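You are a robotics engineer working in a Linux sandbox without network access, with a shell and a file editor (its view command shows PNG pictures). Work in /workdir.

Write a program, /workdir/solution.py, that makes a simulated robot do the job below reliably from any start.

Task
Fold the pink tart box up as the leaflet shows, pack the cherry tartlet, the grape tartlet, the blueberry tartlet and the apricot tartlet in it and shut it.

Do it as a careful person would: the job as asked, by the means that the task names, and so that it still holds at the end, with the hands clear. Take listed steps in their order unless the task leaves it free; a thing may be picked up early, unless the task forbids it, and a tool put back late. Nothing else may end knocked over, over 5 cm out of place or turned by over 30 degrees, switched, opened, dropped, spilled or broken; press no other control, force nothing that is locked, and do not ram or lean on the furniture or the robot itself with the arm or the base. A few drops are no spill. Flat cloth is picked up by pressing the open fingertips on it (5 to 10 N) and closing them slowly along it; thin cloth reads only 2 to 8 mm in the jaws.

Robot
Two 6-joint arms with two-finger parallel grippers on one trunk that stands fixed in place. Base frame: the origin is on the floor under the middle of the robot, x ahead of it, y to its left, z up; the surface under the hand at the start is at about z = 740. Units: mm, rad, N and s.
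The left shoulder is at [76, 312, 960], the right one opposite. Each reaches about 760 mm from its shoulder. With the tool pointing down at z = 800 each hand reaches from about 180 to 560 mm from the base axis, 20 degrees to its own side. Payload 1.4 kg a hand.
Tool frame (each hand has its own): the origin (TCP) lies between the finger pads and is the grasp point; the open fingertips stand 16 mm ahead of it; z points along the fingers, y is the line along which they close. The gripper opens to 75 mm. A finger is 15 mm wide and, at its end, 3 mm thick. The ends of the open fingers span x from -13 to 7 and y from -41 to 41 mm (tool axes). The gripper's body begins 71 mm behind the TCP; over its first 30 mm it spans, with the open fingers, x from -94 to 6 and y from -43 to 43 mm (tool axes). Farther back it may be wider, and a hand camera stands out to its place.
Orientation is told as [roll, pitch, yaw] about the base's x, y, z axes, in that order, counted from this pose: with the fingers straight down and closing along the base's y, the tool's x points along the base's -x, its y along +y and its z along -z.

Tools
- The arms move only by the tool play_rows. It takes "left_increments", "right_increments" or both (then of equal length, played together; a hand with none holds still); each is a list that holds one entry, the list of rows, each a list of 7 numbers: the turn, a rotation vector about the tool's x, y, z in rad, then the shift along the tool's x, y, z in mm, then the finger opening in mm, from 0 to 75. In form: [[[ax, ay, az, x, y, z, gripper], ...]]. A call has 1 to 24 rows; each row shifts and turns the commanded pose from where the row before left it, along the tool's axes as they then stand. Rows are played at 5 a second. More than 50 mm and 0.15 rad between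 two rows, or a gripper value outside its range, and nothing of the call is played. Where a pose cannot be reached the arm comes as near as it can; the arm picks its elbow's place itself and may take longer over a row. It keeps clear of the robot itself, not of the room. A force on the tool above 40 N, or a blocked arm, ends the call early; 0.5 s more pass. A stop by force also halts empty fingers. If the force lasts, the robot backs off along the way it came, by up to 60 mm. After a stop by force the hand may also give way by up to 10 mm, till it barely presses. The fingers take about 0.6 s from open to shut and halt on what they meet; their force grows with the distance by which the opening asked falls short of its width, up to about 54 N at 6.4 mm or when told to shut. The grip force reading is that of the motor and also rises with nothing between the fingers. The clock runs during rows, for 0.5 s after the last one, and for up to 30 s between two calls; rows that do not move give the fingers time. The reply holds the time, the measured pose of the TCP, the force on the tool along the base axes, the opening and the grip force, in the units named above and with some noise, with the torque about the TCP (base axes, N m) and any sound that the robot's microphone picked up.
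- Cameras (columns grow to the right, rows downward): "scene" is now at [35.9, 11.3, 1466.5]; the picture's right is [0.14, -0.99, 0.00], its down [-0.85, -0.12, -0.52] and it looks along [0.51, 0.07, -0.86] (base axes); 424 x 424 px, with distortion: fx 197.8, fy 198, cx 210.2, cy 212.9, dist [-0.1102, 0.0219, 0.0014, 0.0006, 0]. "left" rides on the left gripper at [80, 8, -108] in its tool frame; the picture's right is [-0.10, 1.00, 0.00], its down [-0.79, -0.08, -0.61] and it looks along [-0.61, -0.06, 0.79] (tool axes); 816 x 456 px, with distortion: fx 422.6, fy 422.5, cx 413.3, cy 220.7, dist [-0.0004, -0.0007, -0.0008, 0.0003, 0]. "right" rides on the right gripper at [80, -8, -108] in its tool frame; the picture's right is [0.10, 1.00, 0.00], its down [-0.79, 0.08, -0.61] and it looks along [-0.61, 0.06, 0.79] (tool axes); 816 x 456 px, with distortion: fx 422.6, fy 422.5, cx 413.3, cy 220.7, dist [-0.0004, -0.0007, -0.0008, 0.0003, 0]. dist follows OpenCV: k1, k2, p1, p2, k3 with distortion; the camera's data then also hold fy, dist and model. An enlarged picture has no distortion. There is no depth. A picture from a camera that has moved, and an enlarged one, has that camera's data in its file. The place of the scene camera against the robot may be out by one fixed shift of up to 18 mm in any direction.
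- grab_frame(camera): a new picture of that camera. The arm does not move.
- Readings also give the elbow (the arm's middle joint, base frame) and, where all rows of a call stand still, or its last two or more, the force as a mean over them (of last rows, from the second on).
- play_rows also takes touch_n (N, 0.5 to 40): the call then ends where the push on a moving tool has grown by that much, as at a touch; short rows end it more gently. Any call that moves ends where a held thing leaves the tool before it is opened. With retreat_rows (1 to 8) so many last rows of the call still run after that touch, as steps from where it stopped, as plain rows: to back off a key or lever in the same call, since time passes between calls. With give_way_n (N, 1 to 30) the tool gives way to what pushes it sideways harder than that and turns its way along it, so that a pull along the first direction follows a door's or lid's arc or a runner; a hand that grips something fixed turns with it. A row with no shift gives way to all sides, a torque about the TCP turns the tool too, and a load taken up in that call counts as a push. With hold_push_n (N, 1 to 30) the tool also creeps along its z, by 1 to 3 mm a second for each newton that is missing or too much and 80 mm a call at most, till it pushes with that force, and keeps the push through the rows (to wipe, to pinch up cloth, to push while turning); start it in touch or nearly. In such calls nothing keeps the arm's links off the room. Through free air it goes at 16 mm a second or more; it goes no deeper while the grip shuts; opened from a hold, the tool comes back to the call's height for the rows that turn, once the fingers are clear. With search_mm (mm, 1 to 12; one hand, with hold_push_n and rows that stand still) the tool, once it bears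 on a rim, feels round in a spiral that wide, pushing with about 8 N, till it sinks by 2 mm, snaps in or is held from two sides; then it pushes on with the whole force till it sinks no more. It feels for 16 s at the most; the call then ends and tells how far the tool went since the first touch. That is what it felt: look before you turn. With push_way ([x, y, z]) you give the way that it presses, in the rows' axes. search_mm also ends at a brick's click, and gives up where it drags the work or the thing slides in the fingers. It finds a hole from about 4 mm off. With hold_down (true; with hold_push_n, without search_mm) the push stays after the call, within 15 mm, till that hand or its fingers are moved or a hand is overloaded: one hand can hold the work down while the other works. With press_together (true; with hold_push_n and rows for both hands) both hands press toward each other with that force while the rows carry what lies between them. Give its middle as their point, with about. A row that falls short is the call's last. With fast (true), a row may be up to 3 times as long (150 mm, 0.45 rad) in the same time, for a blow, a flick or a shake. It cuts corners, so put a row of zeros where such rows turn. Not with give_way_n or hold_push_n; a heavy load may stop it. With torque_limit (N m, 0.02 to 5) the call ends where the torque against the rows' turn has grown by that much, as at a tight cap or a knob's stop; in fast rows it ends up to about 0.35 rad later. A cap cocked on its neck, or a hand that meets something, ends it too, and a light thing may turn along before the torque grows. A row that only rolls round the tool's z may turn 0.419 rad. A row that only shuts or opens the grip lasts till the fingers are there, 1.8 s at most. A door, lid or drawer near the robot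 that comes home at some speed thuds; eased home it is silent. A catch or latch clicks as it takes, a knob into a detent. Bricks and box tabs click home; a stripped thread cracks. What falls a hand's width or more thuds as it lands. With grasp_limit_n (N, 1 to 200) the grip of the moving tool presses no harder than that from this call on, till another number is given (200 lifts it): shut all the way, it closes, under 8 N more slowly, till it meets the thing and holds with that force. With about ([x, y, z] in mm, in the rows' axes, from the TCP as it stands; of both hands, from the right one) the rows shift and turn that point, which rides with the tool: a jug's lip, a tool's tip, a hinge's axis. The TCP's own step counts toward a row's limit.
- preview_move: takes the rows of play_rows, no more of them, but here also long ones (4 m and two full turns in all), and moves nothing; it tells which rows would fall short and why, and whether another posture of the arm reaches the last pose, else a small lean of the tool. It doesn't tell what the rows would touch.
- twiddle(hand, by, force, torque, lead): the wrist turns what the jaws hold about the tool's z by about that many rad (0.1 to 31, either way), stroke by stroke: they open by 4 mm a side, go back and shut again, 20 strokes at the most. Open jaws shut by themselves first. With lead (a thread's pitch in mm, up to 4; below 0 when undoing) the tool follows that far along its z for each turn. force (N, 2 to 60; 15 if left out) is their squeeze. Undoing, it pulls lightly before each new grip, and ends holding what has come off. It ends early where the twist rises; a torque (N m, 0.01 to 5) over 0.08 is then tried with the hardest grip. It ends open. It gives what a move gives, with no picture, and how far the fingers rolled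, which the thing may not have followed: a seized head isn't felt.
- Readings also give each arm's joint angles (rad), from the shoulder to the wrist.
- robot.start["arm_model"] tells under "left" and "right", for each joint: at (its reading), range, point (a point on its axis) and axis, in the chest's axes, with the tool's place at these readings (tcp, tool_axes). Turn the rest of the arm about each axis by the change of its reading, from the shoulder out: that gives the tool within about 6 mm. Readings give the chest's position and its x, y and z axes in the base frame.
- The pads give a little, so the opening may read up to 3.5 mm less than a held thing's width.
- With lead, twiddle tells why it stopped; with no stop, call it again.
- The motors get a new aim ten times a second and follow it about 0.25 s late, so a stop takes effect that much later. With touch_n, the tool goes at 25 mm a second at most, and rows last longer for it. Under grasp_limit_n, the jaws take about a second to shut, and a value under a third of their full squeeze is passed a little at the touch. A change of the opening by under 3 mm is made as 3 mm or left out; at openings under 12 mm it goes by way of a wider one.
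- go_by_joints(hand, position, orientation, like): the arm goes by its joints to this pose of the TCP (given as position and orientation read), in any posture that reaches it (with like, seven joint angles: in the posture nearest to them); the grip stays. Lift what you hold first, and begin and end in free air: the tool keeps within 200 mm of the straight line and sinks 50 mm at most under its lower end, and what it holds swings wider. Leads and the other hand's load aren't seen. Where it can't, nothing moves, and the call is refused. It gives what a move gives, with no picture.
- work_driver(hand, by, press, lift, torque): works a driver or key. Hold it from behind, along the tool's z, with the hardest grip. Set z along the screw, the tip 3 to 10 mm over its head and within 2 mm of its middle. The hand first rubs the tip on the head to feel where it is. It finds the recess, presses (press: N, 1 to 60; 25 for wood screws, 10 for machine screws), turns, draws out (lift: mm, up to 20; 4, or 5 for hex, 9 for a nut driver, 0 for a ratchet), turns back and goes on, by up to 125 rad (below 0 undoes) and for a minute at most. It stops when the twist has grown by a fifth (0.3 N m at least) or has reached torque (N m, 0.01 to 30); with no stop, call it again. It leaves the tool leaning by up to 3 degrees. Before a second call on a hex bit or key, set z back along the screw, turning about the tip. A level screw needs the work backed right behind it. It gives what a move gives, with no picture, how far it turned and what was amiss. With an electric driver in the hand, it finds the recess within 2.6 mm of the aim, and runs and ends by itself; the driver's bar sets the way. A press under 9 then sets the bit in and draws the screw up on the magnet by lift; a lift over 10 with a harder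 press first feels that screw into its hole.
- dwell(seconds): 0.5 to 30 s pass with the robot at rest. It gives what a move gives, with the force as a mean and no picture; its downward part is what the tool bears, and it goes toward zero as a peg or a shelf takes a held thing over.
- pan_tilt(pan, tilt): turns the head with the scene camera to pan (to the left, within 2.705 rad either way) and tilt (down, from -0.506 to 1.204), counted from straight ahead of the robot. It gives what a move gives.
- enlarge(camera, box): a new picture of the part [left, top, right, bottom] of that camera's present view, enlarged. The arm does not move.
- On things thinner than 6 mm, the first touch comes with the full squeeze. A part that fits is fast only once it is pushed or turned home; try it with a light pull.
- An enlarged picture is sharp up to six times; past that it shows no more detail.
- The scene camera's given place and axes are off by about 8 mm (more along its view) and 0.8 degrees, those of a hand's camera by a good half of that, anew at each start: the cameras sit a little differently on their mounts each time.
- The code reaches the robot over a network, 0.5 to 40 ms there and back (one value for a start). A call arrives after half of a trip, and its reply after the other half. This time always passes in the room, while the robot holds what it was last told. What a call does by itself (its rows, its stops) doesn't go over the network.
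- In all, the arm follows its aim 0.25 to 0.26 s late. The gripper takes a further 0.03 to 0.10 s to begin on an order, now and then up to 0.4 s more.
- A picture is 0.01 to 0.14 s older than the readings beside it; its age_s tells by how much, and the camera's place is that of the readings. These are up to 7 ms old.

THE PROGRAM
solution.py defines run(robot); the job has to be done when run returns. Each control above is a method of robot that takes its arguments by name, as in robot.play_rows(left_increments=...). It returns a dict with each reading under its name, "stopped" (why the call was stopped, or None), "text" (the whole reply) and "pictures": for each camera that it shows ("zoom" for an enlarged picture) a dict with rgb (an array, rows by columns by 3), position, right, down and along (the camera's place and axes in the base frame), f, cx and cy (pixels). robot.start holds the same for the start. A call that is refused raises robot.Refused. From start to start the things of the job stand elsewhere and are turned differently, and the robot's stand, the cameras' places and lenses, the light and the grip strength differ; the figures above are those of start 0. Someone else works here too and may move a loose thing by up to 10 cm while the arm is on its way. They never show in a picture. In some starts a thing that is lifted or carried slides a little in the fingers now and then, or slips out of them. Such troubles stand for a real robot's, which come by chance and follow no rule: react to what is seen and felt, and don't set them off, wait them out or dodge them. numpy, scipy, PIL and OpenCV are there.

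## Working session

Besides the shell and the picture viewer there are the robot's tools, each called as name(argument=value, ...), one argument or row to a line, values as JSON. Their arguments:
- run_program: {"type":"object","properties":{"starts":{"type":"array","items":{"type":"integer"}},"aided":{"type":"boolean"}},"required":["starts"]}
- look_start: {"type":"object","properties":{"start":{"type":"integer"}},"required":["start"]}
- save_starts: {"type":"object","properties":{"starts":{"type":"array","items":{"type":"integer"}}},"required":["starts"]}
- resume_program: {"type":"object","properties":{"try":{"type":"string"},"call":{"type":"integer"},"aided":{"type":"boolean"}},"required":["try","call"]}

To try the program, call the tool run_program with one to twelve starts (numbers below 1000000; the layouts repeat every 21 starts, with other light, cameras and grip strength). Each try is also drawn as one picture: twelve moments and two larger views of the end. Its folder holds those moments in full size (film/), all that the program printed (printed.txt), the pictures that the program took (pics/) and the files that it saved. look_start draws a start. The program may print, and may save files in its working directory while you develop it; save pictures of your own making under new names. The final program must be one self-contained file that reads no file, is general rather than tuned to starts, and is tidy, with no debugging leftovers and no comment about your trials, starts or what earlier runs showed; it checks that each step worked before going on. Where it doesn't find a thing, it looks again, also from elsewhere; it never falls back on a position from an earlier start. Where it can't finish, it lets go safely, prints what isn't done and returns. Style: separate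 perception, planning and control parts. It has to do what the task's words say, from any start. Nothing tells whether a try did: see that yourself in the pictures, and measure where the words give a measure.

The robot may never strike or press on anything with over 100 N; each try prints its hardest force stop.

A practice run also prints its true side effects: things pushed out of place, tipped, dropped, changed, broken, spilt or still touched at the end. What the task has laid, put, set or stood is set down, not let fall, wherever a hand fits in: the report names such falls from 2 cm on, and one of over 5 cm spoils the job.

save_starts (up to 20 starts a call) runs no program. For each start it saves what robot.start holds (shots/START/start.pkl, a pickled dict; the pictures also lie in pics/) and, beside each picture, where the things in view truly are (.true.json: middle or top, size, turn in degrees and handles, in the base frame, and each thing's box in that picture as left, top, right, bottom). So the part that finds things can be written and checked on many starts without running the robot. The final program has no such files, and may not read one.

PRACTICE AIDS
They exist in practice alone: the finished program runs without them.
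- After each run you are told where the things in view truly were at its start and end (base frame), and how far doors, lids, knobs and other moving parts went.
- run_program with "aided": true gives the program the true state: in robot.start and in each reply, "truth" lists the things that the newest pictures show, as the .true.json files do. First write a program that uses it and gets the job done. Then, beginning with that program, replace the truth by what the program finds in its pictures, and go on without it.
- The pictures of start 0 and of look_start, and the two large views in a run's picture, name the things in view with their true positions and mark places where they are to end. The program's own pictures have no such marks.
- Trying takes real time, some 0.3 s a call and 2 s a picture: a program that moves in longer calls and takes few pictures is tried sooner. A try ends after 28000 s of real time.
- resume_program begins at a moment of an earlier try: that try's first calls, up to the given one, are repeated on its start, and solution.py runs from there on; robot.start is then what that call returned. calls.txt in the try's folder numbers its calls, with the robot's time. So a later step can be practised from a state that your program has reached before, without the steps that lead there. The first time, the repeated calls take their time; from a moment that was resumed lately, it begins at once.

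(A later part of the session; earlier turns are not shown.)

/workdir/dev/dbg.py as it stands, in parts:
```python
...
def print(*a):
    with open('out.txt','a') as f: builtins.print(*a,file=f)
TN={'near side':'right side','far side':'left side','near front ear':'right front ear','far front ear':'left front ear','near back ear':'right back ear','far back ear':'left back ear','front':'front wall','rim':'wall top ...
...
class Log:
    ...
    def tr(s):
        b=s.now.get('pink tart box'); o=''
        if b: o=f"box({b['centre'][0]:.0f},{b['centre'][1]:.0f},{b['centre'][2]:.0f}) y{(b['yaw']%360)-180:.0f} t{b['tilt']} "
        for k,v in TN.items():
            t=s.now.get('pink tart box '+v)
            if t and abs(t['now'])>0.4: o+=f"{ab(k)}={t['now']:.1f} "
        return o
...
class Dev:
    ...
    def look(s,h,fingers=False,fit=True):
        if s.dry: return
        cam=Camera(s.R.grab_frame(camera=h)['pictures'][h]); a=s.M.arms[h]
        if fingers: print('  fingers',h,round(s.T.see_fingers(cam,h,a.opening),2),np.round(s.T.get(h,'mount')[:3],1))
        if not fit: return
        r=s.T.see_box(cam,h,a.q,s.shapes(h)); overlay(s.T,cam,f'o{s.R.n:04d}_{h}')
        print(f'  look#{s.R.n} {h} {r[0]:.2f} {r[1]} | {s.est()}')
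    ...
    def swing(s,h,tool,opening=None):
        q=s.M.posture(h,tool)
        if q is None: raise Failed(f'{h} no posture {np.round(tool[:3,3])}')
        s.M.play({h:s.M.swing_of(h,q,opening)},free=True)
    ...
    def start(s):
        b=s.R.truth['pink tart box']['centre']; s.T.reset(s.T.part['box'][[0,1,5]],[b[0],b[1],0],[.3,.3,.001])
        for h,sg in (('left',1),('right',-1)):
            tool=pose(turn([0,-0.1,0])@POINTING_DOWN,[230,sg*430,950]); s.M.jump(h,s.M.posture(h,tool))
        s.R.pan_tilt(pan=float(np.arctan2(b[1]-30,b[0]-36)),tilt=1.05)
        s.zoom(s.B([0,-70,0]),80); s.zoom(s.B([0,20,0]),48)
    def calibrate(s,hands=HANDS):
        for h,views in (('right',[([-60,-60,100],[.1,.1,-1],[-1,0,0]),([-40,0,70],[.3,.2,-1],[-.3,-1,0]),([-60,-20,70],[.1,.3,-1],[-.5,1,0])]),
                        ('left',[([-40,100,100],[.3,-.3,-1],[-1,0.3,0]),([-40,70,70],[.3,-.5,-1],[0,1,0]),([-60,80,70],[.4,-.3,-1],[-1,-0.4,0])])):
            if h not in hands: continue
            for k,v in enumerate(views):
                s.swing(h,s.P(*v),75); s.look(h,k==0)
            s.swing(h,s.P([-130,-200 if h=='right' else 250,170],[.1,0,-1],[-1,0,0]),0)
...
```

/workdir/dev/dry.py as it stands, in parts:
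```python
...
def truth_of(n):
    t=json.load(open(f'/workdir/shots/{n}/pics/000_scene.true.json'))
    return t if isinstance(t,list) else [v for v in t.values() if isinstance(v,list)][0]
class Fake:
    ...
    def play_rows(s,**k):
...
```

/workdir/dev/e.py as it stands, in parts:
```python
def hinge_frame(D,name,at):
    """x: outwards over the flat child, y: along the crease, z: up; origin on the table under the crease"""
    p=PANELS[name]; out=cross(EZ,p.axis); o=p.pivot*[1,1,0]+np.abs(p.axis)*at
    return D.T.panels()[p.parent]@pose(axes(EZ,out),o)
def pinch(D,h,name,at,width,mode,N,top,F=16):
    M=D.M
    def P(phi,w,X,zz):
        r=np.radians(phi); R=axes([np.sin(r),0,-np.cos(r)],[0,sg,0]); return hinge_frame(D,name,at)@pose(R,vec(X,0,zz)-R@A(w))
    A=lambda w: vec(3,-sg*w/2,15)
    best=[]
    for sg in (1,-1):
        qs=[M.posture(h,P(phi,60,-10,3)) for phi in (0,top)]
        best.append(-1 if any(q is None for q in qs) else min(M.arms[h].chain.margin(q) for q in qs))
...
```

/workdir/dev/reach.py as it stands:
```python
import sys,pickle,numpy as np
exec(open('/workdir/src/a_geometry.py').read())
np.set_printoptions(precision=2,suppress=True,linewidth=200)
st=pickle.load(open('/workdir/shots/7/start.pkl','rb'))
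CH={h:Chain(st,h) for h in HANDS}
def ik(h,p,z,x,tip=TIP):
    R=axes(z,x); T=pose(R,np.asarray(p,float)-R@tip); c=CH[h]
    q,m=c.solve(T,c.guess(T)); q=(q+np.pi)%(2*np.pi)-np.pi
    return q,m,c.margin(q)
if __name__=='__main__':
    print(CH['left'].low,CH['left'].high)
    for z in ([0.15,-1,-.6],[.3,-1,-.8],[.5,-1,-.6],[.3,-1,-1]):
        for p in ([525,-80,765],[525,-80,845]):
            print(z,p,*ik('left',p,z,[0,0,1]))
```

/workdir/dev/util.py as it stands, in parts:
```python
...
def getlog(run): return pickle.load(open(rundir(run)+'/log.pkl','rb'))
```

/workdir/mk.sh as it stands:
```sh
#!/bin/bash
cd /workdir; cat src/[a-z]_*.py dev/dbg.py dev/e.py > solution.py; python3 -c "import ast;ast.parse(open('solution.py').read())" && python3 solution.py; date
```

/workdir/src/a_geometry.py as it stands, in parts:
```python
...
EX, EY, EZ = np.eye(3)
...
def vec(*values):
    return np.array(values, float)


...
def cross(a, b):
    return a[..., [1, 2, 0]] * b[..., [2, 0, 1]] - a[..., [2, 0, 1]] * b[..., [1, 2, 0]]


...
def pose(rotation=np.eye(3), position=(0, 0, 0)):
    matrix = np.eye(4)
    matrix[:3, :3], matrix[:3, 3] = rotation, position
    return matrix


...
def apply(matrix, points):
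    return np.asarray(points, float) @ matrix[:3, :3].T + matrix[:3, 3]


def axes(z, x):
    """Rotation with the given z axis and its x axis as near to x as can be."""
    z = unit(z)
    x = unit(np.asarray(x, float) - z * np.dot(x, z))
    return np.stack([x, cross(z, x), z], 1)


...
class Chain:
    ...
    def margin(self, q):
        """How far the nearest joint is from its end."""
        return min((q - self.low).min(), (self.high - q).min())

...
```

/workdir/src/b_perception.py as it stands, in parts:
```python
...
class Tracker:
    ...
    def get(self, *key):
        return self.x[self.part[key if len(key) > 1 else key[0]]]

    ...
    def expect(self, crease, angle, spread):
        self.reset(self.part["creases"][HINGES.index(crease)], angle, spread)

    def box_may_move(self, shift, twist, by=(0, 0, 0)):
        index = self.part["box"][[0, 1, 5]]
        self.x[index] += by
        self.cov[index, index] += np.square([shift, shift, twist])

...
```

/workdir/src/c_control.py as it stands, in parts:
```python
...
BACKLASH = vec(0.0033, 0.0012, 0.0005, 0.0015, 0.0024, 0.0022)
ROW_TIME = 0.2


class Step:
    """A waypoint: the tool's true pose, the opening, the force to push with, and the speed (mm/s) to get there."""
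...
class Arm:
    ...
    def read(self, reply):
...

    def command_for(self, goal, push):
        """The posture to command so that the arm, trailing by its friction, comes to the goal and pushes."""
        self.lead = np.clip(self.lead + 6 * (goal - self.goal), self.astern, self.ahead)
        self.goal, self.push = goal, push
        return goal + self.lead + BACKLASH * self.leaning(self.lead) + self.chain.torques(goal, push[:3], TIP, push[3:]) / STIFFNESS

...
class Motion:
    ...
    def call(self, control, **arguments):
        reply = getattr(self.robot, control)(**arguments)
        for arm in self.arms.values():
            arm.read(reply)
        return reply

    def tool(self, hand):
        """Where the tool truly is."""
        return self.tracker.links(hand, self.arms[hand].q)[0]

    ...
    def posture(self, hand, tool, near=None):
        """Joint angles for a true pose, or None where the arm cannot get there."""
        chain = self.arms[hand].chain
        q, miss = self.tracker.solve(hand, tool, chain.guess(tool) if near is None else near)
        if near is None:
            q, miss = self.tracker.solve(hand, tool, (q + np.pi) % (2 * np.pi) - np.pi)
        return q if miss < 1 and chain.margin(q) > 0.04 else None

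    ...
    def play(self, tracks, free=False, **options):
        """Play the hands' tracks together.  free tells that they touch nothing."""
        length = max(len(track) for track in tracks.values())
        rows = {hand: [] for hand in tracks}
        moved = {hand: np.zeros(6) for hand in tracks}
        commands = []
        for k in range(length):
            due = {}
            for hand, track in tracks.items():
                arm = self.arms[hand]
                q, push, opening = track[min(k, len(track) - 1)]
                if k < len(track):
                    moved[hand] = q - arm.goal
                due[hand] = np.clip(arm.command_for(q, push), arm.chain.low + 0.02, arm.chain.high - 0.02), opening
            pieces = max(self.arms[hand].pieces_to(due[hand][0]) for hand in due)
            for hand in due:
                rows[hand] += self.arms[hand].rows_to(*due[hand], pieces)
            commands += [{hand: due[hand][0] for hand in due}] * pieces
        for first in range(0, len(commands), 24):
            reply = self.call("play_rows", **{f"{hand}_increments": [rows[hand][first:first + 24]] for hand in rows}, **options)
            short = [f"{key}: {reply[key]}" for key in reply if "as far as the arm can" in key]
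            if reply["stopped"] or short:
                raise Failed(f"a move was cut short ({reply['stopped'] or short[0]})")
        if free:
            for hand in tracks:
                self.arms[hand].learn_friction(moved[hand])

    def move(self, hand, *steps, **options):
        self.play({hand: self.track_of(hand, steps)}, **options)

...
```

```bash
cd /workdir && tail -n +13 runs/018*/out.txt
```

```text
  look#25 right 0.94 59 | est(360.0,-191.0) y-0.0 
#27 down A[-5.8  3.3  3.3] B[60.3  3.2  0.4] F[-4. -0. 22.] g66.1/0.3 | box(360,-191,741) y0 t0 
#28 shut A[-0.8  3.6  3.2] B[51.6  3.3  0.4] F[-4. -0. 24.] g52.5/10.7 | box(364,-191,741) y0 t0 
#29 up A[-4.6  0.6  2.9] B[25.   0.6 22.2] F[ 2. -1. 16.] g35.3/0.1 | box(362,-191,741) y0 t0 FS=5.8 
#30 off A[-1.1  4.1 85.3] B[ 68.7   4.  112.4] F[-4. -0.  1.] g74.9/0.1 | box(362,-191,742) y0 t0 FS=5.8 
  look#31 right 0.90 84 | est(363.1,-191.0) y-0.1 FS=6
       box(362,-191,742) y0 t0 FS=5.8 
  look#33 left 0.86 116 | est(363.1,-191.1) y-0.2 FS=6
#34  l tip[-29.7  71.3   2.6] aim[-30.  70.   3.] F[-2.  2. 18.] g0 | box(362,-192,741) y0 t0 FS=5.8 
from 5.8
#37 45 r tip[115.8 -56.6  24.2] F[ 6.1  0.3 -1. ] g0.0/44.3 | box(359,-194,741) y-2 t0 FS=6.3 
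#38 45 r tip[109.3 -53.9  25.7] F[ 6.1  0.7 -2.9] g0.0/44.1 | box(359,-194,741) y-2 t0 FS=6.3 
#39 off r tip[151.7 -51.1  41.9] F[-7.1 -1.5  0.4] g0.0/44.7 | box(359,-194,741) y-2 t0 FS=6.3 
#40 off r tip[149.5 -52.   42.2] F[-6.5 -0.4  0.8] g0.0/44.2 | box(359,-194,741) y-2 t0 FS=6.3 
from 6.3
#42 70 r tip[ 91.  -55.4  33.4] F[ 6.3 -0.1 -2.6] g0.0/44.6 | box(357,-195,741) y-3 t0 FS=6.1 
#43 70 r tip[ 89.2 -55.6  34.1] F[ 6.3  0.2 -2. ] g0.0/44.7 | box(357,-195,741) y-3 t0 FS=6.1 
#44 off r tip[151.2 -51.6  41.4] F[-8.5 -0.6  0.4] g0.0/44.2 | box(357,-195,741) y-3 t0 FS=6.1 
#45 off r tip[147.7 -53.1  41.4] F[-7.7 -1.6  0.3] g0.0/44.8 | box(357,-196,741) y-3 t0 FS=6.1 
from 6.1
#47 90 r tip[ 75.7 -56.2  40. ] F[ 6.1 -0.5 -0.7] g0.0/44.8 | box(354,-197,741) y-4 t0 FS=6.7 
#48 90 r tip[ 77.1 -55.4  39.3] F[ 5.8  0.4 -1.1] g0.0/44.5 | box(354,-197,741) y-4 t0 FS=6.7 
#49 off r tip[151.8 -53.   41.5] F[-8.1 -1.1  0.4] g0.0/44.7 | box(354,-197,741) y-4 t0 FS=6.7 
#50 off r tip[148.7 -54.5  41.2] F[-8.7 -1.1  1.8] g0.0/44.3 | box(354,-197,741) y-4 t0 FS=6.7 
from 6.7
#52 110 r tip[ 61.6 -56.   39. ] F[ 6.   0.9 -1. ] g0.0/44.2 | box(353,-198,741) y-5 t0 FS=6.4 
#53 110 r tip[ 62.9 -55.4  38.6] F[ 6.   1.2 -1.5] g0.0/44.4 | box(353,-198,741) y-5 t0 FS=6.4 
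#54 off r tip[151.6 -53.4  40.9] F[-7.7 -1.   0.7] g0.0/44.5 | box(353,-198,741) y-5 t0 FS=6.4 
#55 off r tip[147.9 -54.6  41.1] F[-8.1 -0.8  1.2] g0.0/44.6 | box(353,-198,741) y-5 t0 FS=6.4 
from 6.4
#57 130 r tip[ 47.6 -55.7  31.8] F[ 5.3  0.5 -2.6] g0.0/44.6 | box(351,-199,741) y-6 t0 FS=6.5 
#58 130 r tip[ 51.  -54.7  32.1] F[ 5.  0. -2.] g0.0/44.8 | box(351,-199,741) y-6 t0 FS=6.5 
#59 off r tip[147.6 -54.8  41.8] F[-9.  -1.3  1. ] g0.0/44.5 | box(351,-199,741) y-6 t0 FS=6.5 
#60 off r tip[147.2 -55.5  42.2] F[-7.7 -0.2  0.2] g0.0/44.5 | box(351,-199,741) y-6 t0 FS=6.5 
from 6.5
#62 150 r tip[ 38.4 -56.1  20.5] F[ 5.   0.  -2.2] g0.0/44.1 | box(350,-200,741) y-7 t0 FS=6.6 
#63 150 r tip[ 42.3 -55.   20.5] F[ 5.2 -0.2 -2.5] g0.0/44.2 | box(350,-200,741) y-7 t0 FS=6.6 
#64 off r tip[134.4 -53.1  61.4] F[-7.6 -0.5  0.7] g0.0/44.6 | box(350,-200,741) y-7 t0 FS=6.6 
#65 off r tip[131.  -54.4  61.2] F[-8.2 -1.4 -0.4] g0.0/44.3 | box(350,-200,741) y-7 t0 FS=6.6 
from 6.6
#67 170 r tip[ 38.2 -53.9  11.1] F[-0.8 -0.9  2.3] g0.0/44.1 | box(349,-200,741) y-7 t0 FS=6.9 
#68 170 r tip[ 40.2 -53.7   9.8] F[ 0.8 -1.6  2.3] g0.0/44.4 | box(349,-200,741) y-7 t0 FS=6.9 
#69 off r tip[111.2 -54.   75.2] F[-5.9 -0.4 -1.1] g0.0/44.9 | box(349,-200,741) y-7 t0 FS=6.9 
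#70 off r tip[108.7 -54.7  74.2] F[-6.1 -0.5  0.2] g0.0/44.3 | box(349,-200,741) y-7 t0 FS=6.9 
#72 off r tip[109.8 -57.5  74. ] F[-5.  -0.4 -0.8] g0.0/44.7 | box(349,-200,741) y-7 t0 FS=6.9 
```

```bash
cd /workdir && python3 - <<'EOF'
import sys; sys.path.insert(0,'dev')
from util import *
L=getlog('018')
for i in range(35,50):
    n,k,e=L[i]; print(i+1,n,len(k.get('right_increments',[[]])[0]),e['clock'],e['right_position'],e['right_joint angles'],e['right_contact_force'],e['right_wrist_torque'])
EOF
cat runs/018*/calls.txt | sed -n 36,48p | cut -c1-150
```

```text
36 play_rows 4 62.2 [508.9, -244.5, 758.0] [0.197, 1.129, 0.0, 0.991, 1.178, 1.513, -1.342] [-0.1, -0.2, 2.0] [-0.04, -0.01, 0.02]
37 play_rows 6 63.9 [480.6, -246.0, 777.1] [0.206, 0.974, 0.0, 1.218, 1.11, 1.515, -1.312] [6.1, 0.3, -1.0] [0.0, -0.06, 0.01]
38 dwell 0 65.5 [474.6, -243.4, 778.7] [0.211, 0.972, 0.0, 1.218, 1.133, 1.504, -1.306] [6.1, 0.7, -2.9] [-0.03, -0.06, 0.07]
39 play_rows 4 66.8 [516.5, -244.8, 794.0] [0.19, 1.094, 0.0, 0.909, 1.278, 1.508, -1.344] [-7.1, -1.5, 0.4] [0.02, -0.05, -0.07]
40 dwell 0 72.3 [514.4, -245.5, 794.3] [0.19, 1.094, 0.0, 0.909, 1.288, 1.508, -1.344] [-6.5, -0.4, 0.8] [0.03, -0.03, -0.03]
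41 play_rows 4 73.7 [510.1, -243.5, 758.4] [0.195, 1.134, 0.0, 0.977, 1.187, 1.508, -1.342] [0.1, 0.4, 1.8] [0.04, 0.1, -0.02]
42 play_rows 9 76.0 [456.8, -244.8, 786.4] [0.216, 0.894, 0.0, 1.337, 1.1, 1.503, -1.3] [6.3, -0.1, -2.6] [-0.04, -0.01, 0.08]
43 dwell 0 77.5 [454.9, -245.0, 787.1] [0.216, 0.888, 0.0, 1.344, 1.1, 1.503, -1.3] [6.3, 0.2, -2.0] [-0.05, 0.0, 0.04]
44 play_rows 6 79.3 [516.1, -245.4, 793.6] [0.19, 1.087, 0.0, 0.923, 1.267, 1.508, -1.344] [-8.5, -0.6, 0.4] [0.08, -0.04, -0.05]
45 dwell 0 84.8 [512.8, -246.7, 793.6] [0.188, 1.089, 0.0, 0.922, 1.283, 1.51, -1.344] [-7.7, -1.6, 0.3] [0.03, -0.07, -0.07]
46 play_rows 4 86.2 [509.9, -244.4, 757.4] [0.194, 1.133, 0.0, 0.986, 1.178, 1.508, -1.342] [-0.4, 0.0, 2.7] [0.03, 0.01, -0.01]
47 play_rows 11 89.0 [442.0, -245.5, 793.0] [0.223, 0.834, 0.0, 1.422, 1.08, 1.503, -1.295] [6.1, -0.5, -0.7] [-0.07, 0.01, 0.06]
48 dwell 0 90.5 [443.3, -244.8, 792.3] [0.223, 0.834, 0.0, 1.422, 1.073, 1.503, -1.293] [5.8, 0.4, -1.1] [-0.06, 0.03, 0.06]
49 play_rows 7 92.5 [516.7, -246.7, 793.6] [0.188, 1.094, 0.0, 0.911, 1.276, 1.515, -1.344] [-8.1, -1.1, 0.4] [0.1, -0.04, -0.04]
50 dwell 0 98.0 [513.7, -248.0, 793.3] [0.188, 1.098, 0.0, 0.909, 1.29, 1.517, -1.344] [-8.7, -1.1, 1.8] [0.07, -0.04, -0.03]
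36 62.2 s play_rows
37 63.9 s play_rows
38 65.5 s dwell
39 66.8 s play_rows
40 72.3 s dwell
41 73.7 s play_rows
42 76.0 s play_rows
43 77.5 s dwell
44 79.3 s play_rows
45 84.8 s dwell
46 86.2 s play_rows
47 89.0 s play_rows
48 90.5 s dwell
```

View /workdir/runs/018_start7/film.png

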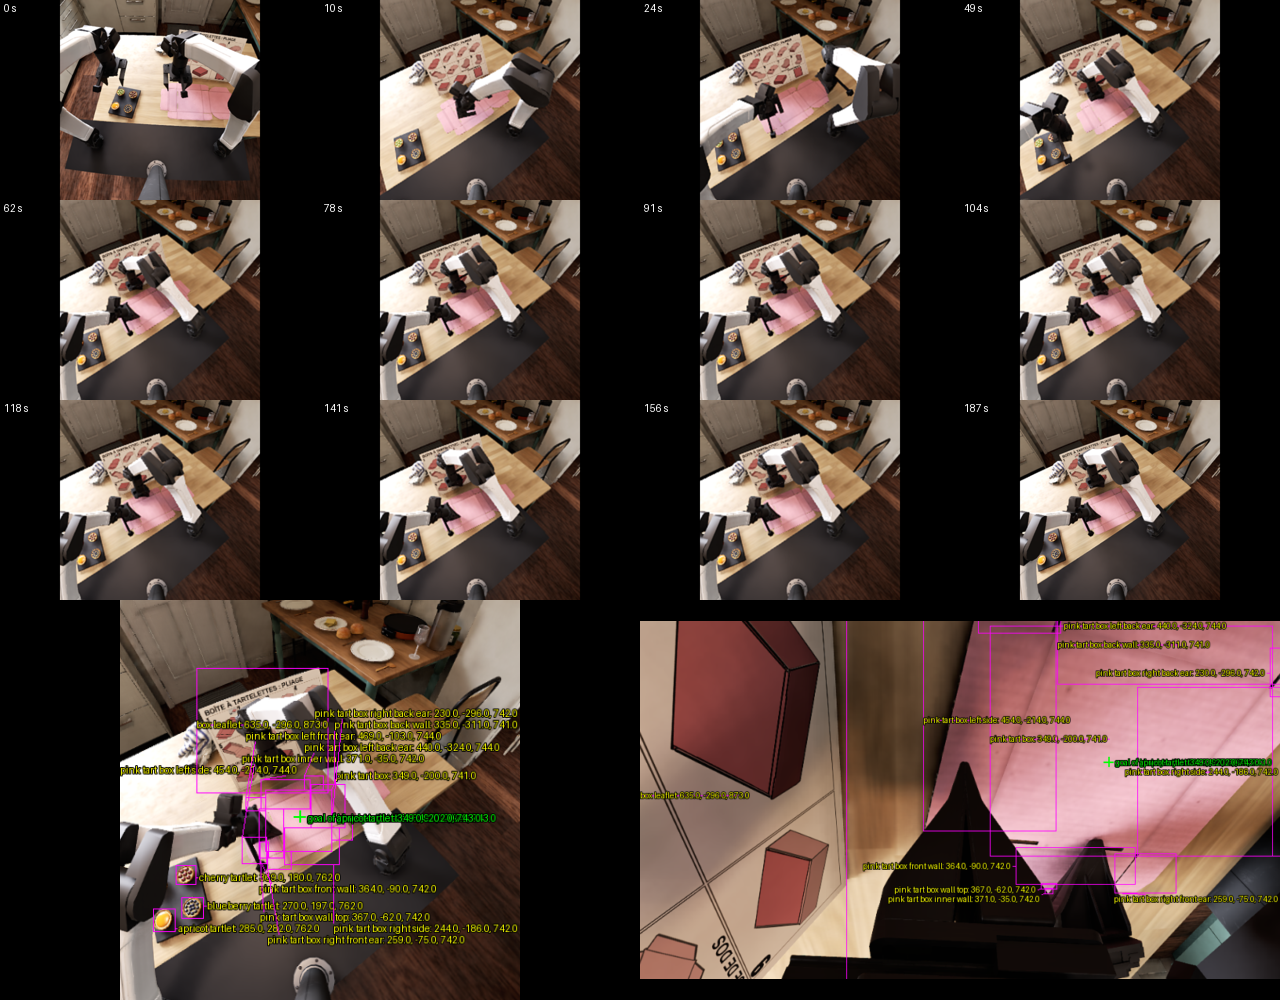

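```bash
cd /workdir && python3 - <<'EOF'
s=open('src/c_control.py').read()
s=s.replace('''    def command_for(self, goal, push):''','''    def command_for(self, goal, push, following):''')
s=s.replace('''        return goal + self.lead + BACKLASH''','''        goal = goal + SLUGGISH * (following - goal)
        return goal + self.lead + BACKLASH''')
s=s.replace("ROW_TIME = 0.2\n","SLUGGISH = vec(0, 0, 0, 0.5, 0.5, 0.5)\nROW_TIME = 0.2\n")
s=s.replace("arm.command_for(q, push),","arm.command_for(q, push, track[min(k + 1, len(track) - 1)][0]),")
open('src/c_control.py','w').write(s)
s=open('dev/e.py').read()
s=s[:s.index('def pinch')]
s+='''
def pinch(D,h,name,at,width,N,top,F,th0):
    M=D.M
    def P(phi,w,X,zz):
        r=np.radians(phi); R=axes([np.sin(r),0,-np.cos(r)],[0,sg,0]); return hinge_frame(D,name,at)@pose(R,vec(X,0,zz)-R@A(w))
    A=lambda w: vec(3,-sg*w/2,15)
    best=[]
    for sg in (1,-1):
        qs=[M.posture(h,P(phi,60,-10,3)) for phi in (0,top)]
        best.append(-1 if any(q is None for q in qs) else min(M.arms[h].chain.margin(q) for q in qs))
    sg=(1,-1)[int(np.argmax(best))]
    def st(tag):
        a=M.arms[h]; Hi=np.linalg.inv(hinge_frame(D,name,at))@M.tool(h); w=a.opening
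        print(f'#{D.R.n} {tag} A{np.round(apply(Hi,A(w)),1)} B{np.round(apply(Hi,A(-w)),1)} F{np.round(a.force)} g{w:.1f}/{D.R.log[-1][2].get(h+"_grip_force")} | {D.R.tr()}')
    print('==',name,N,top,F,sg,np.round(best,2))
    a0=13; w0=min(75,width*np.cos(np.radians(th0))+a0+8)
    D.swing(h,P(-3,w0,-a0,70),w0); D.look(h)
    M.move(h,Step(P(-3,w0,-a0,14),speed=50),free=True); st('near')
    dn=[0,0,-N]
    M.move(h,Step(P(-3.5,w0,-a0,2),speed=20),Step(P(-3.5,w0,-a0,3),push=dn,point=A(w0-15),rows=3)); st('down')
    M.move(h,Step(P(-3.5,w0-8,-a0+4,4),0,push=dn,point=A(w0-15),rows=7),grasp_limit_n=F); st('shut'); w=M.arms[h].opening
    X=apply(np.linalg.inv(hinge_frame(D,name,at))@M.tool(h),A(w))[0]
    M.move(h,Step(P(top,w,X,5),push=dn,point=A(w),rows=int(top/7)+1)); st('up')
    w=M.arms[h].opening
    M.move(h,Step(P(top,w,X,6),point=A(w),rows=1),Step(P(top,w,X,16),point=A(w)),Step(P(top,w,X,18),min(75,w+20),point=A(w),rows=3),Step(P(top/2,75,X-15,90),75,speed=80),grasp_limit_n=200); st('off')
    D.T.box_may_move(5,0.03); D.T.expect(name,np.radians(D.R.truth['pink tart box '+TN[name]]['now']),0.1); D.look(h); print('      ',D.R.tr())
def exp(D):
    M=D.M; D.start(); D.calibrate(['right'])
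    name='far side'; now=lambda: D.R.truth['pink tart box left side']['now']
    for top,F in ((18,14),(26,12),(36,10),(45,10),(50,10),(50,10)):
        pinch(D,'right',name,0,49,20,top,F,now())
    M.call('dwell',seconds=30); print(D.R.tr())
'''
open('dev/e.py','w').write(s)
EOF
./mk.sh; python3 dev/dry.py 7
```

```text
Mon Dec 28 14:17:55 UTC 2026
7 ok 95 s
```

run_program(
  starts=[7],
  aided=true,
)

```text
start 7: the program crashed; ended at 82 s after 53 calls; force stops 0; side effects: tart box left side is still touched; picture: runs/019_start7/film.png
truly, at the start (base frame, mm): pink tart box middle [360.0, -191.0, 742.0], turned 180.0 degrees; cherry tartlet middle [369.0, 180.0, 762.0], turned 80.0 degrees; pink tart box inside top [360.0, -193.0, 743.0], turned 180.0 degrees; grape tartlet middle [383.0, 265.0, 762.0], turned 103.0 degrees; blueberry tartlet middle [270.0, 197.0, 762.0], turned 126.0 degrees; apricot tartlet middle [285.0, 282.0, 762.0], turned 149.0 degrees; pink tart box front wall middle [360.0, -80.0, 741.0], turned to 0.0 degrees (shut 90.0, open 0.0); pink tart box wall top middle [360.0, -52.0, 741.0], turned to -0.0 degrees (shut 90.0, open 0.0); pink tart box inner wall middle [360.0, -25.0, 741.0], turned to -0.0 degrees (shut 90.0, open 0.0); pink tart box right front ear middle [254.0, -79.0, 741.0], turned to 0.0 degrees (shut 90.0, open 0.0); pastry board middle [327.0, 231.0, 746.0], turned 80.0 degrees; pink tart box right side middle [254.0, -191.0, 742.0], turned to -0.0 degrees (shut 90.0, open 0.0); pink tart box left front ear middle [466.0, -79.0, 741.0], turned to 0.0 degrees (shut 90.0, open 0.0); pink tart box left side middle [466.0, -191.0, 742.0], turned to -0.0 degrees (shut 90.0, open 0.0);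 pink tart box back wall middle [360.0, -303.0, 742.0], turned to -0.0 degrees (shut 90.0, open 0.0); pink tart box right back ear middle [254.0, -302.0, 742.0], turned to -0.0 degrees (shut 90.0, open 0.0)
truly, at the end (base frame, mm): pink tart box middle [410.0, -190.0, 742.0], turned 180.0 degrees; cherry tartlet middle [369.0, 180.0, 762.0], turned 80.0 degrees; pink tart box inside top [410.0, -192.0, 743.0], turned 180.0 degrees; grape tartlet middle [383.0, 265.0, 762.0], turned 103.0 degrees; blueberry tartlet middle [270.0, 197.0, 762.0], turned 126.0 degrees; apricot tartlet middle [285.0, 282.0, 762.0], turned 149.0 degrees; pink tart box left side middle [473.0, -190.0, 758.0], turned to 138.6 degrees (shut 90.0, open 0.0); pink tart box left front ear middle [475.0, -78.0, 759.0], turned to -4.5 degrees (shut 90.0, open 0.0); pink tart box left back ear middle [475.0, -301.0, 759.0], turned to -4.5 degrees (shut 90.0, open 0.0); pink tart box front wall middle [410.0, -79.0, 741.0], turned to 0.0 degrees (shut 90.0, open 0.0); pink tart box back wall middle [410.0, -301.0, 742.0], turned to -0.0 degrees (shut 90.0, open 0.0); pink tart box wall top middle [410.0, -51.0, 742.0], turned to 0.0 degrees (shut 90.0, open 0.0); pink tart box right side middle [304.0, -190.0, 742.0], turned to 1.3 degrees (shut 90.0, open 0.0); pink tart box inner wall middle [410.0, -23.0, 742.0], turned to -0.0 degrees (shut 90.0, open 0.0); pink tart box right front ear middle [304.0, -77.0, 742.0], turned to 0.6 degrees (shut 90.0, open 0.0); pink tart box right back ear middle [304.0, -301.0, 742.0], turned to 0.1 degrees (shut 90.0, open 0.0)
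truly, parts that move: pink tart box front wall turns from 90 (shut) to 0 (open) degrees: 0 at the start, 0 to 0.1 on the way, 0 at the end; pink tart box wall top turns from 90 (shut) to 0 (open) degrees: -0 at the start, -0 to -0 on the way, 0 at the end; pink tart box inner wall turns from 90 (shut) to 0 (open) degrees: -0 at the start, -0 to -0 on the way, -0 at the end; pink tart box right front ear turns from 90 (shut) to 0 (open) degrees: 0 at the start, 0 to 0.6 on the way, 0.6 at the end; pink tart box right side turns from 90 (shut) to 0 (open) degrees: -0 at the start, -0 to 1.3 on the way, 1.3 at the end; pink tart box left front ear turns from 90 (shut) to 0 (open) degrees: 0 at the start, -4.5 to 0 on the way, -4.5 at the end; pink tart box left side turns from 90 (shut) to 0 (open) degrees: -0 at the start, -0 to 138.6 on the way, 138.6 at the end; pink tart box back wall turns from 90 (shut) to 0 (open) degrees: -0 at the start, -0 to -0 on the way, -0 at the end
Traceback (most recent call last):
  File "solution.py", line 849, in run
    try: exp(Dev(R))
         ~~~^^^^^^^^
  File "solution.py", line 885, in exp
    pinch(D,'right',name,0,49,20,top,F,now())
    ~~~~~^^^^^^^^^^^^^^^^^^^^^^^^^^^^^^^^^^^^
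  File "solution.py", line 879, in pinch
    M.move(h,Step(P(top,w,X,6),point=A(w),rows=1),Step(P(top,w,X,16),point=A(w)),Step(P(top,w,X,18),min(75,w+20),point=A(w),rows=3),Step(P(top/2,75,X-15,90),75,speed=80),grasp_limit_n=200); st('off')
    ~~~~~~^^^^^^^^^^^^^^^^^^^^^^^^^^^^^^^^^^^^^^^^^^^^^^^^^^^^^^^^^^^^^^^^^^^^^^^^^^^^^^^^^^^^^^^^^^^^^^^^^^^^^^^^^^^^^^^^^^^^^^^^^^^^^^^^^^^^^^^^^^^^^^^^^^^^^^^^^^^^^^^^^^^^^^^^^^^^^^^^^^
  File "solution.py", line 740, in move
    self.play({hand: self.track_of(hand, steps)}, **options)
    ~~~~~~~~~^^^^^^^^^^^^^^^^^^^^^^^^^^^^^^^^^^^^^^^^^^^^^^^
  File "solution.py", line 734, in play
    raise Failed(f"a move was cut short ({reply['stopped'] or short[0]})")
<run_path>.Failed: a move was cut short (stopped in row 3 (right hand): the held thing left the tool; the commanded pose is now the measured one)
```

```bash
cd /workdir && tail -n +7 runs/019*/out.txt
```

```text
== far side 20 18 14 -1 [0.29 0.75]
  look#16 right 0.88 114 | est(360.0,-191.0) y0.0 
#17 near A[-12.7  -0.   14.7] B[57.2  0.  11.3] F[0. 1. 2.] g70.0/0.1 | box(360,-191,742) y0 t0 
#18 down A[-11.5   1.4   4.2] B[58.   1.1  0.4] F[-5. -1. 18.] g69.6/0.0 | box(360,-191,742) y0 t0 
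#19 shut A[-0.7  1.3  3.6] B[51.3  0.8  1. ] F[-0.  1. 17.] g52.1/15.5 | box(363,-191,741) y0 t0 
#20 up A[-1.9  0.8  4.2] B[46.8  0.5 19.4] F[ 3. -1. 17.] g51.1/10.3 | box(363,-191,741) y0 t0 FS=22.5 
#21 off A[-10.1   2.9  90.3] B[ 63.7   3.2 103. ] F[ 0.  1. -2.] g74.9/0.1 | box(362,-191,742) y0 t0 FS=3.9 
  look#22 right 0.91 99 | est(361.8,-190.6) y0.1 FS=4
       box(362,-191,742) y0 t0 FS=3.9 
== far side 20 26 12 -1 [0.29 0.74]
  look#24 right 0.89 110 | est(361.4,-190.7) y-0.0 FS=4
#25 near A[-13.   -1.2  13.5] B[56.8 -1.   9.5] F[-1. -0.  2.] g70.0/0.1 | box(362,-191,742) y0 t0 FS=3.9 
#26 down A[-11.3   2.1   3.8] B[57.9  1.8 -0.1] F[-8. -2. 20.] g69.3/0.3 | box(362,-191,742) y0 t0 FS=3.9 
#27 shut A[-1.6  2.3  3.2] B[51.8  2.1  0.5] F[-2.  0. 18.] g53.5/7.6 | box(365,-191,741) y0 t0 FS=3.9 
#28 up A[-0.9  1.1  3.9] B[34.9  1.  20.5] F[ 2.  0. 14.] g39.5/0.1 | box(363,-191,741) y0 t0 FS=5.5 
#29 off A[-10.1   0.9  91.8] B[ 62.4   1.  110.5] F[-5. -1.  1.] g74.9/0.0 | box(365,-191,742) y0 t0 FS=5.5 
  look#30 right 0.92 94 | est(364.9,-190.7) y-0.2 FS=5
       box(365,-191,742) y0 t0 FS=5.5 
== far side 20 36 10 -1 [0.29 0.73]
  look#32 right 0.94 118 | est(364.2,-190.5) y-0.3 FS=5
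#33 near A[-14.3  -0.6  12.6] B[55.6 -0.2  8.4] F[-0. -1.  3.] g70.0/0.0 | box(365,-191,742) y0 t0 FS=5.5 
#34 down A[-10.    1.6   3.6] B[59.5  1.4 -0.1] F[-7. -1. 21.] g69.6/0.1 | box(365,-191,742) y0 t0 FS=5.5 
#35 shut A[0.2 2.2 3.2] B[51.5  2.1  0.5] F[-3. -1. 16.] g51.4/6.4 | box(368,-190,741) y0 t0 FS=5.6 
#36 up A[ 1.1 -0.3  3.7] B[23.5 -0.3 18.6] F[ 4.  1. 12.] g26.9/0.0 | box(367,-190,741) y0 t0 FS=3.5 
#37 off A[-5.1  3.  95.3] B[ 64.9   2.7 120.9] F[-5. -2.  1.] g74.5/0.1 | box(363,-192,741) y0 t0 FS=3.9 
  look#38 right 0.92 85 | est(364.0,-191.0) y0.2 FS=4
       box(363,-192,741) y0 t0 FS=3.9 
== far side 20 45 10 -1 [0.3  0.66]
  look#40 right 0.93 117 | est(362.7,-190.9) y0.1 FS=4
#41 near A[-14.   -0.7  12.4] B[55.5 -0.3  8.3] F[ 0. -1.  2.] g69.6/0.0 | box(363,-192,741) y0 t0 FS=3.9 
#42 down A[-10.7   2.3   4.1] B[58.1  1.6  0.2] F[-7. -2. 20.] g68.9/0.0 | box(363,-192,741) y0 t0 FS=3.9 
#43 shut A[1.1 2.3 3.6] B[50.7  1.8  1.1] F[ 0. -0. 16.] g49.7/7.4 | box(366,-191,741) y0 t0 FS=5.1 
#44 up A[-2.4 -1.5  1.7] B[18.8 -0.9 21.5] F[-2.  1. 21.] g29.0/0.0 | box(364,-191,742) y0 t0 FS=11.2 
#45 off A[-2.3  2.4 95.9] B[ 65.7   1.7 127.3] F[-4. -2.  0.] g74.9/0.0 | box(362,-192,741) y1 t0 FS=10.8 
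  look#46 right 0.92 84 | est(363.4,-192.0) y0.8 FS=11
       box(362,-192,741) y1 t0 FS=10.8 
== far side 20 50 10 -1 [0.32 0.59]
  look#48 right 0.91 116 | est(362.1,-191.8) y0.7 FS=11
#49 near A[-12.3  -0.3  12.3] B[56.5  0.2  8.5] F[ 1. -1.  2.] g68.9/0.1 | box(362,-192,741) y1 t0 FS=10.8 
#50 down A[-10.6   1.5   3.6] B[57.5  1.3 -0.3] F[-9. -3. 20.] g68.2/0.1 | box(362,-192,741) y1 t0 FS=10.8 
#51 shut A[-0.5  1.8  3.2] B[50.2  1.5  0.4] F[ 1.  0. 17.] g50.8/8.9 | box(365,-191,741) y1 t0 FS=10.8 
#52 up A[-5.1 -2.2  1.2] B[24.5 -2.1 34.3] F[-2. -0. 23.] g44.4/11.5 | box(363,-192,741) y1 t0 FS=62.2 
```

```bash
cd /workdir && tail -3 runs/019*/calls.txt && cat > solution.py <<'EOF'
def run(robot):
    def tr(r): print(r['clock'],[(t['name'][14:],t.get('now')) for t in r['truth'] if 'left side' in t['name'] or 'left front' in t['name']],r['right_opening'])
    print(list(robot.start))
    tr(robot.start)
    r=robot.play_rows(right_increments=[[[0,0,0,0,0,0,20]]*3]); tr(r)
    r=robot.play_rows(right_increments=[[[0,0,0,0,0,0,50]]*3]); tr(r)
    r=robot.play_rows(right_increments=[[[0,0,0,0,0,0,75]]*3]); tr(r)
    r=robot.play_rows(right_increments=[[[0,0,0,0,0,-20,75]]*5]); tr(r)
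    for s in (1,3,10,30): tr(robot.dwell(seconds=s))
EOF
```

```text
51 78.5 s play_rows
52 80.8 s play_rows
53 82.2 s play_rows
```

resume_program(
  try="019_start7",
  call=53,
  aided=true,
)

```text
start 7: the program ran to its end; ended at 134 s after 8 calls; force stops 0; side effects: none; picture: runs/020_start7/film.png
truly, at the start (base frame, mm): pink tart box middle [360.0, -191.0, 742.0], turned 180.0 degrees; cherry tartlet middle [369.0, 180.0, 762.0], turned 80.0 degrees; pink tart box inside top [360.0, -193.0, 743.0], turned 180.0 degrees; grape tartlet middle [383.0, 265.0, 762.0], turned 103.0 degrees; blueberry tartlet middle [270.0, 197.0, 762.0], turned 126.0 degrees; apricot tartlet middle [285.0, 282.0, 762.0], turned 149.0 degrees; pink tart box front wall middle [360.0, -80.0, 741.0], turned to 0.0 degrees (shut 90.0, open 0.0); pink tart box wall top middle [360.0, -52.0, 741.0], turned to -0.0 degrees (shut 90.0, open 0.0); pink tart box inner wall middle [360.0, -25.0, 741.0], turned to -0.0 degrees (shut 90.0, open 0.0); pink tart box right front ear middle [254.0, -79.0, 741.0], turned to 0.0 degrees (shut 90.0, open 0.0); pastry board middle [327.0, 231.0, 746.0], turned 80.0 degrees; pink tart box right side middle [254.0, -191.0, 742.0], turned to -0.0 degrees (shut 90.0, open 0.0); pink tart box left front ear middle [466.0, -79.0, 741.0], turned to 0.0 degrees (shut 90.0, open 0.0); pink tart box left side middle [466.0, -191.0, 742.0], turned to -0.0 degrees (shut 90.0, open 0.0); pink tart box back wall middle [360.0, -303.0, 742.0], turned to -0.0 degrees (shut 90.0, open 0.0); pink tart box right back ear middle [254.0, -302.0, 742.0], turned to -0.0 degrees (shut 90.0, open 0.0)
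truly, at the end (base frame, mm): pink tart box middle [398.0, -191.0, 742.0], turned -179.0 degrees; cherry tartlet middle [369.0, 180.0, 762.0], turned 80.0 degrees; pink tart box inside top [398.0, -193.0, 743.0], turned -179.0 degrees; grape tartlet middle [383.0, 265.0, 762.0], turned 103.0 degrees; blueberry tartlet middle [270.0, 197.0, 762.0], turned 126.0 degrees; apricot tartlet middle [285.0, 282.0, 762.0], turned 149.0 degrees; pink tart box right side middle [292.0, -193.0, 742.0], turned to 1.3 degrees (shut 90.0, open 0.0); pink tart box left side middle [487.0, -189.0, 765.0], turned to 71.3 degrees (shut 90.0, open 0.0); pink tart box front wall middle [396.0, -80.0, 742.0], turned to 0.0 degrees (shut 90.0, open 0.0); pink tart box back wall middle [400.0, -302.0, 742.0], turned to -0.0 degrees (shut 90.0, open 0.0); pink tart box right front ear middle [290.0, -81.0, 742.0], turned to 0.6 degrees (shut 90.0, open 0.0); pink tart box wall top middle [395.0, -52.0, 742.0], turned to 0.0 degrees (shut 90.0, open 0.0); pink tart box left front ear middle [485.0, -77.0, 765.0], turned to -0.7 degrees (shut 90.0, open 0.0); pink tart box left back ear middle [490.0, -300.0, 765.0], turned to -0.7 degrees (shut 90.0, open 0.0); pink tart box inner wall middle [394.0, -24.0, 742.0], turned to -0.0 degrees (shut 90.0, open 0.0); pink tart box lid middle [403.0, -408.0, 741.0], turned to -0.0 degrees (shut 90.0, open 0.0)
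truly, parts that move: pink tart box front wall turns from 90 (shut) to 0 (open) degrees: 0 at the start, 0 to 0.1 on the way, 0 at the end; pink tart box wall top turns from 90 (shut) to 0 (open) degrees: -0 at the start, -0 to -0 on the way, 0 at the end; pink tart box inner wall turns from 90 (shut) to 0 (open) degrees: -0 at the start, -0 to -0 on the way, -0 at the end; pink tart box right front ear turns from 90 (shut) to 0 (open) degrees: 0 at the start, 0 to 0.6 on the way, 0.6 at the end; pink tart box right side turns from 90 (shut) to 0 (open) degrees: -0 at the start, -0 to 1.3 on the way, 1.3 at the end; pink tart box left front ear turns from 90 (shut) to 0 (open) degrees: 0 at the start, -4.5 to 0 on the way, -0.7 at the end; pink tart box left side turns from 90 (shut) to 0 (open) degrees: -0 at the start, -0 to 138.6 on the way, 71.3 at the end; pink tart box back wall turns from 90 (shut) to 0 (open) degrees: -0 at the start, -0 to -0 on the way, -0 at the end
['stopped', 'text', 'clock', 'left_position', 'left_orientation', 'left_contact_force', 'left_wrist_torque', 'left_opening', 'left_grip_force', 'left_joint angles', 'left_elbow', 'right_position', 'right_orientation', 'right_contact_force', 'right_wrist_torque', 'right_opening', 'right_grip_force', 'right_joint angles', 'right_elbow', "right joints allow a turn about the tool's z of", 'chest position', 'chest axes', 'head pan, tilt', 'stopped in row 3 (right hand)', 'truth', 'pictures', 'arm_model']
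82.2 [('left side', 138.6), ('left front ear', -4.5)] 2.1
83.5 [('left side', 120.9), ('left front ear', -0.7)] 20.3
84.9 [('left side', 71.3), ('left front ear', -0.7)] 50.0
86.6 [('left side', 71.3), ('left front ear', -0.7)] 74.9
88.1 [('left side', 71.3), ('left front ear', -0.7)] 74.9
89.7 [('left side', 71.3), ('left front ear', -0.7)] 74.9
93.2 [('left side', 71.3), ('left front ear', -0.7)] 74.9
103.7 [('left side', 71.3), ('left front ear', -0.7)] 74.9
134.2 [('left side', 71.3), ('left front ear', -0.7)] 74.9
```

```bash
cd /workdir && cat > /tmp/t.py <<'EOF'
import sys; sys.path.insert(0,'/workdir/dev')
from reach import *
import json
def maxphi(h,A,out,lean,sg,lo=0):
    out=np.array(out,float); along=np.cross(EZ,out); best=None
    for phi in range(0,75,3):
        r=np.radians(phi); z=out*np.sin(r)-EZ*np.cos(r); l=np.radians(lean)
        z=z*np.cos(l)+along*np.sin(l)
        x=sg*along; R=axes(z,x); tip=vec(3,-30*np.sign(R[:,1]@out),15)
        q,m,mg=ik(h,A,z,x,tip)
        if m>1 or mg<0.12: break
        best=phi
    return best
for name,X,Y in (('near side',-66,0),('near wing',-62,-230)):
  for by in (-92,-191,-291):
    for bx in (360,390,420):
        print(name,bx,by,[[maxphi('right',[bx+X,by+Y,743],[-1,0,0],lean,sg) for lean in (-25,0,25)] for sg in (1,-1)], 'L',[[maxphi('left',[bx+X,by+Y,743],[-1,0,0],lean,sg) for lean in (0,25,40)] for sg in (1,-1)] if Y==0 else '')
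EOF
python3 /tmp/t.py; python3 - <<'EOF'
import sys,json; sys.path.insert(0,'/workdir/dev')
from dry import truth_of
import numpy as np
for n in range(20):
    t={a['name']:a for a in truth_of(n)}
    b=np.array(t['pink tart box']['centre'][:2]); 
    ts=[a['centre'][:2] for k,a in t.items() if 'tartlet' in k]
    if len(ts)<4: print(n,b,'tarts',len(ts)); continue
    c=np.mean(ts,0); yaw=np.radians(t['cherry tartlet']['yaw']); R=np.array([[np.cos(yaw),-np.sin(yaw)],[np.sin(yaw),np.cos(yaw)]])
    cs=np.array([[80,100],[-80,100],[-80,-100],[80,-100]])@R.T+c-b
    k=cs[:,1].argmin(); print(n,b,'board rel',np.round(c-b),'nearest corner',np.round(cs[k]))
EOF
```

```text
near side 360 -92 [[54, 42, 27], [None, None, None]] L [[None, None, None], [18, 48, 66]]
near side 390 -92 [[48, 36, 21], [None, None, None]] L [[None, None, None], [12, 42, 60]]
near side 420 -92 [[42, 33, 18], [48, None, None]] L [[None, None, None], [6, 36, 51]]
near side 360 -191 [[51, 45, 39], [57, 48, None]] L [[None, None, None], [None, 27, 57]]
near side 390 -191 [[48, 42, 36], [51, 45, None]] L [[None, None, None], [None, 21, 45]]
near side 420 -191 [[42, 39, 30], [45, 39, None]] L [[None, None, None], [None, 12, 36]]
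near side 360 -291 [[48, 48, 48], [51, 48, 48]] L [[None, None, None], [None, None, 21]]
near side 390 -291 [[42, 45, 45], [45, 45, 42]] L [[None, None, None], [None, None, 12]]
near side 420 -291 [[39, 39, 39], [42, 39, 39]] L [[None, None, None], [None, None, 3]]
near wing 360 -92 [[45, 48, 51], [48, 48, 48]] L 
near wing 390 -92 [[42, 45, 45], [42, 45, 42]] L 
near wing 420 -92 [[36, 39, 42], [39, 39, 39]] L 
near wing 360 -191 [[None, 48, 57], [39, 45, 51]] L 
near wing 390 -191 [[None, 45, 51], [33, 42, 45]] L 
near wing 420 -191 [[None, 39, 45], [30, 36, 42]] L 
near wing 360 -291 [[None, None, None], [24, 39, 51]] L 
near wing 390 -291 [[None, None, None], [18, 36, 48]] L 
near wing 420 -291 [[None, None, None], [15, 30, 42]] L 
0 [ 360. -191.] board rel [ 68. 354.] nearest corner [ 40. 229.]
1 [ 460. -191.] board rel [ 40. 412.] nearest corner [ 79. 290.]
2 [ 460. -191.] board rel [-76. 418.] nearest corner [-54. 292.]
3 [ 410. -191.] board rel [-67. 438.] nearest corner [-91. 313.]
4 [ 410. -241.] board rel [-64. 409.] nearest corner [-43. 283.]
5 [ 460. -291.] board rel [-78. 426.] nearest corner [-84. 298.]
6 [410. -92.] board rel [-34. 440.] nearest corner [  5. 318.]
7 [ 360. -191.] board rel [-33. 422.] nearest corner [ 51. 326.]
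8 [ 460. -191.] board rel [-75. 406.] nearest corner [-69. 278.]
9 [460. -91.] board rel [-52. 338.] nearest corner [-21. 214.]
10 [ 410. -191.] board rel [ 35. 376.] nearest corner [-34. 269.]
11 [ 360. -191.] board rel [-74. 422.] nearest corner [-48. 297.]
12 [ 510. -142.] board rel [ 64. 342.] nearest corner [-28. 251.]
13 [ 510. -142.] board rel [-20. 358.] nearest corner [-105.  261.]
14 [ 410. -241.] board rel [-92. 386.] nearest corner [-43. 268.]
15 [ 510. -192.] board rel [-80. 403.] nearest corner [-65. 276.]
16 [ 510. -142.] board rel [-60. 378.] nearest corner [-146.  283.]
17 [ 460. -191.] board rel [-55. 394.] nearest corner [-149.  307.]
18 [ 460. -141.] board rel [ -7. 425.] nearest corner [ 84. 335.]
19 [ 460. -191.] board rel [-113.  333.] nearest corner [-66. 214.]
```

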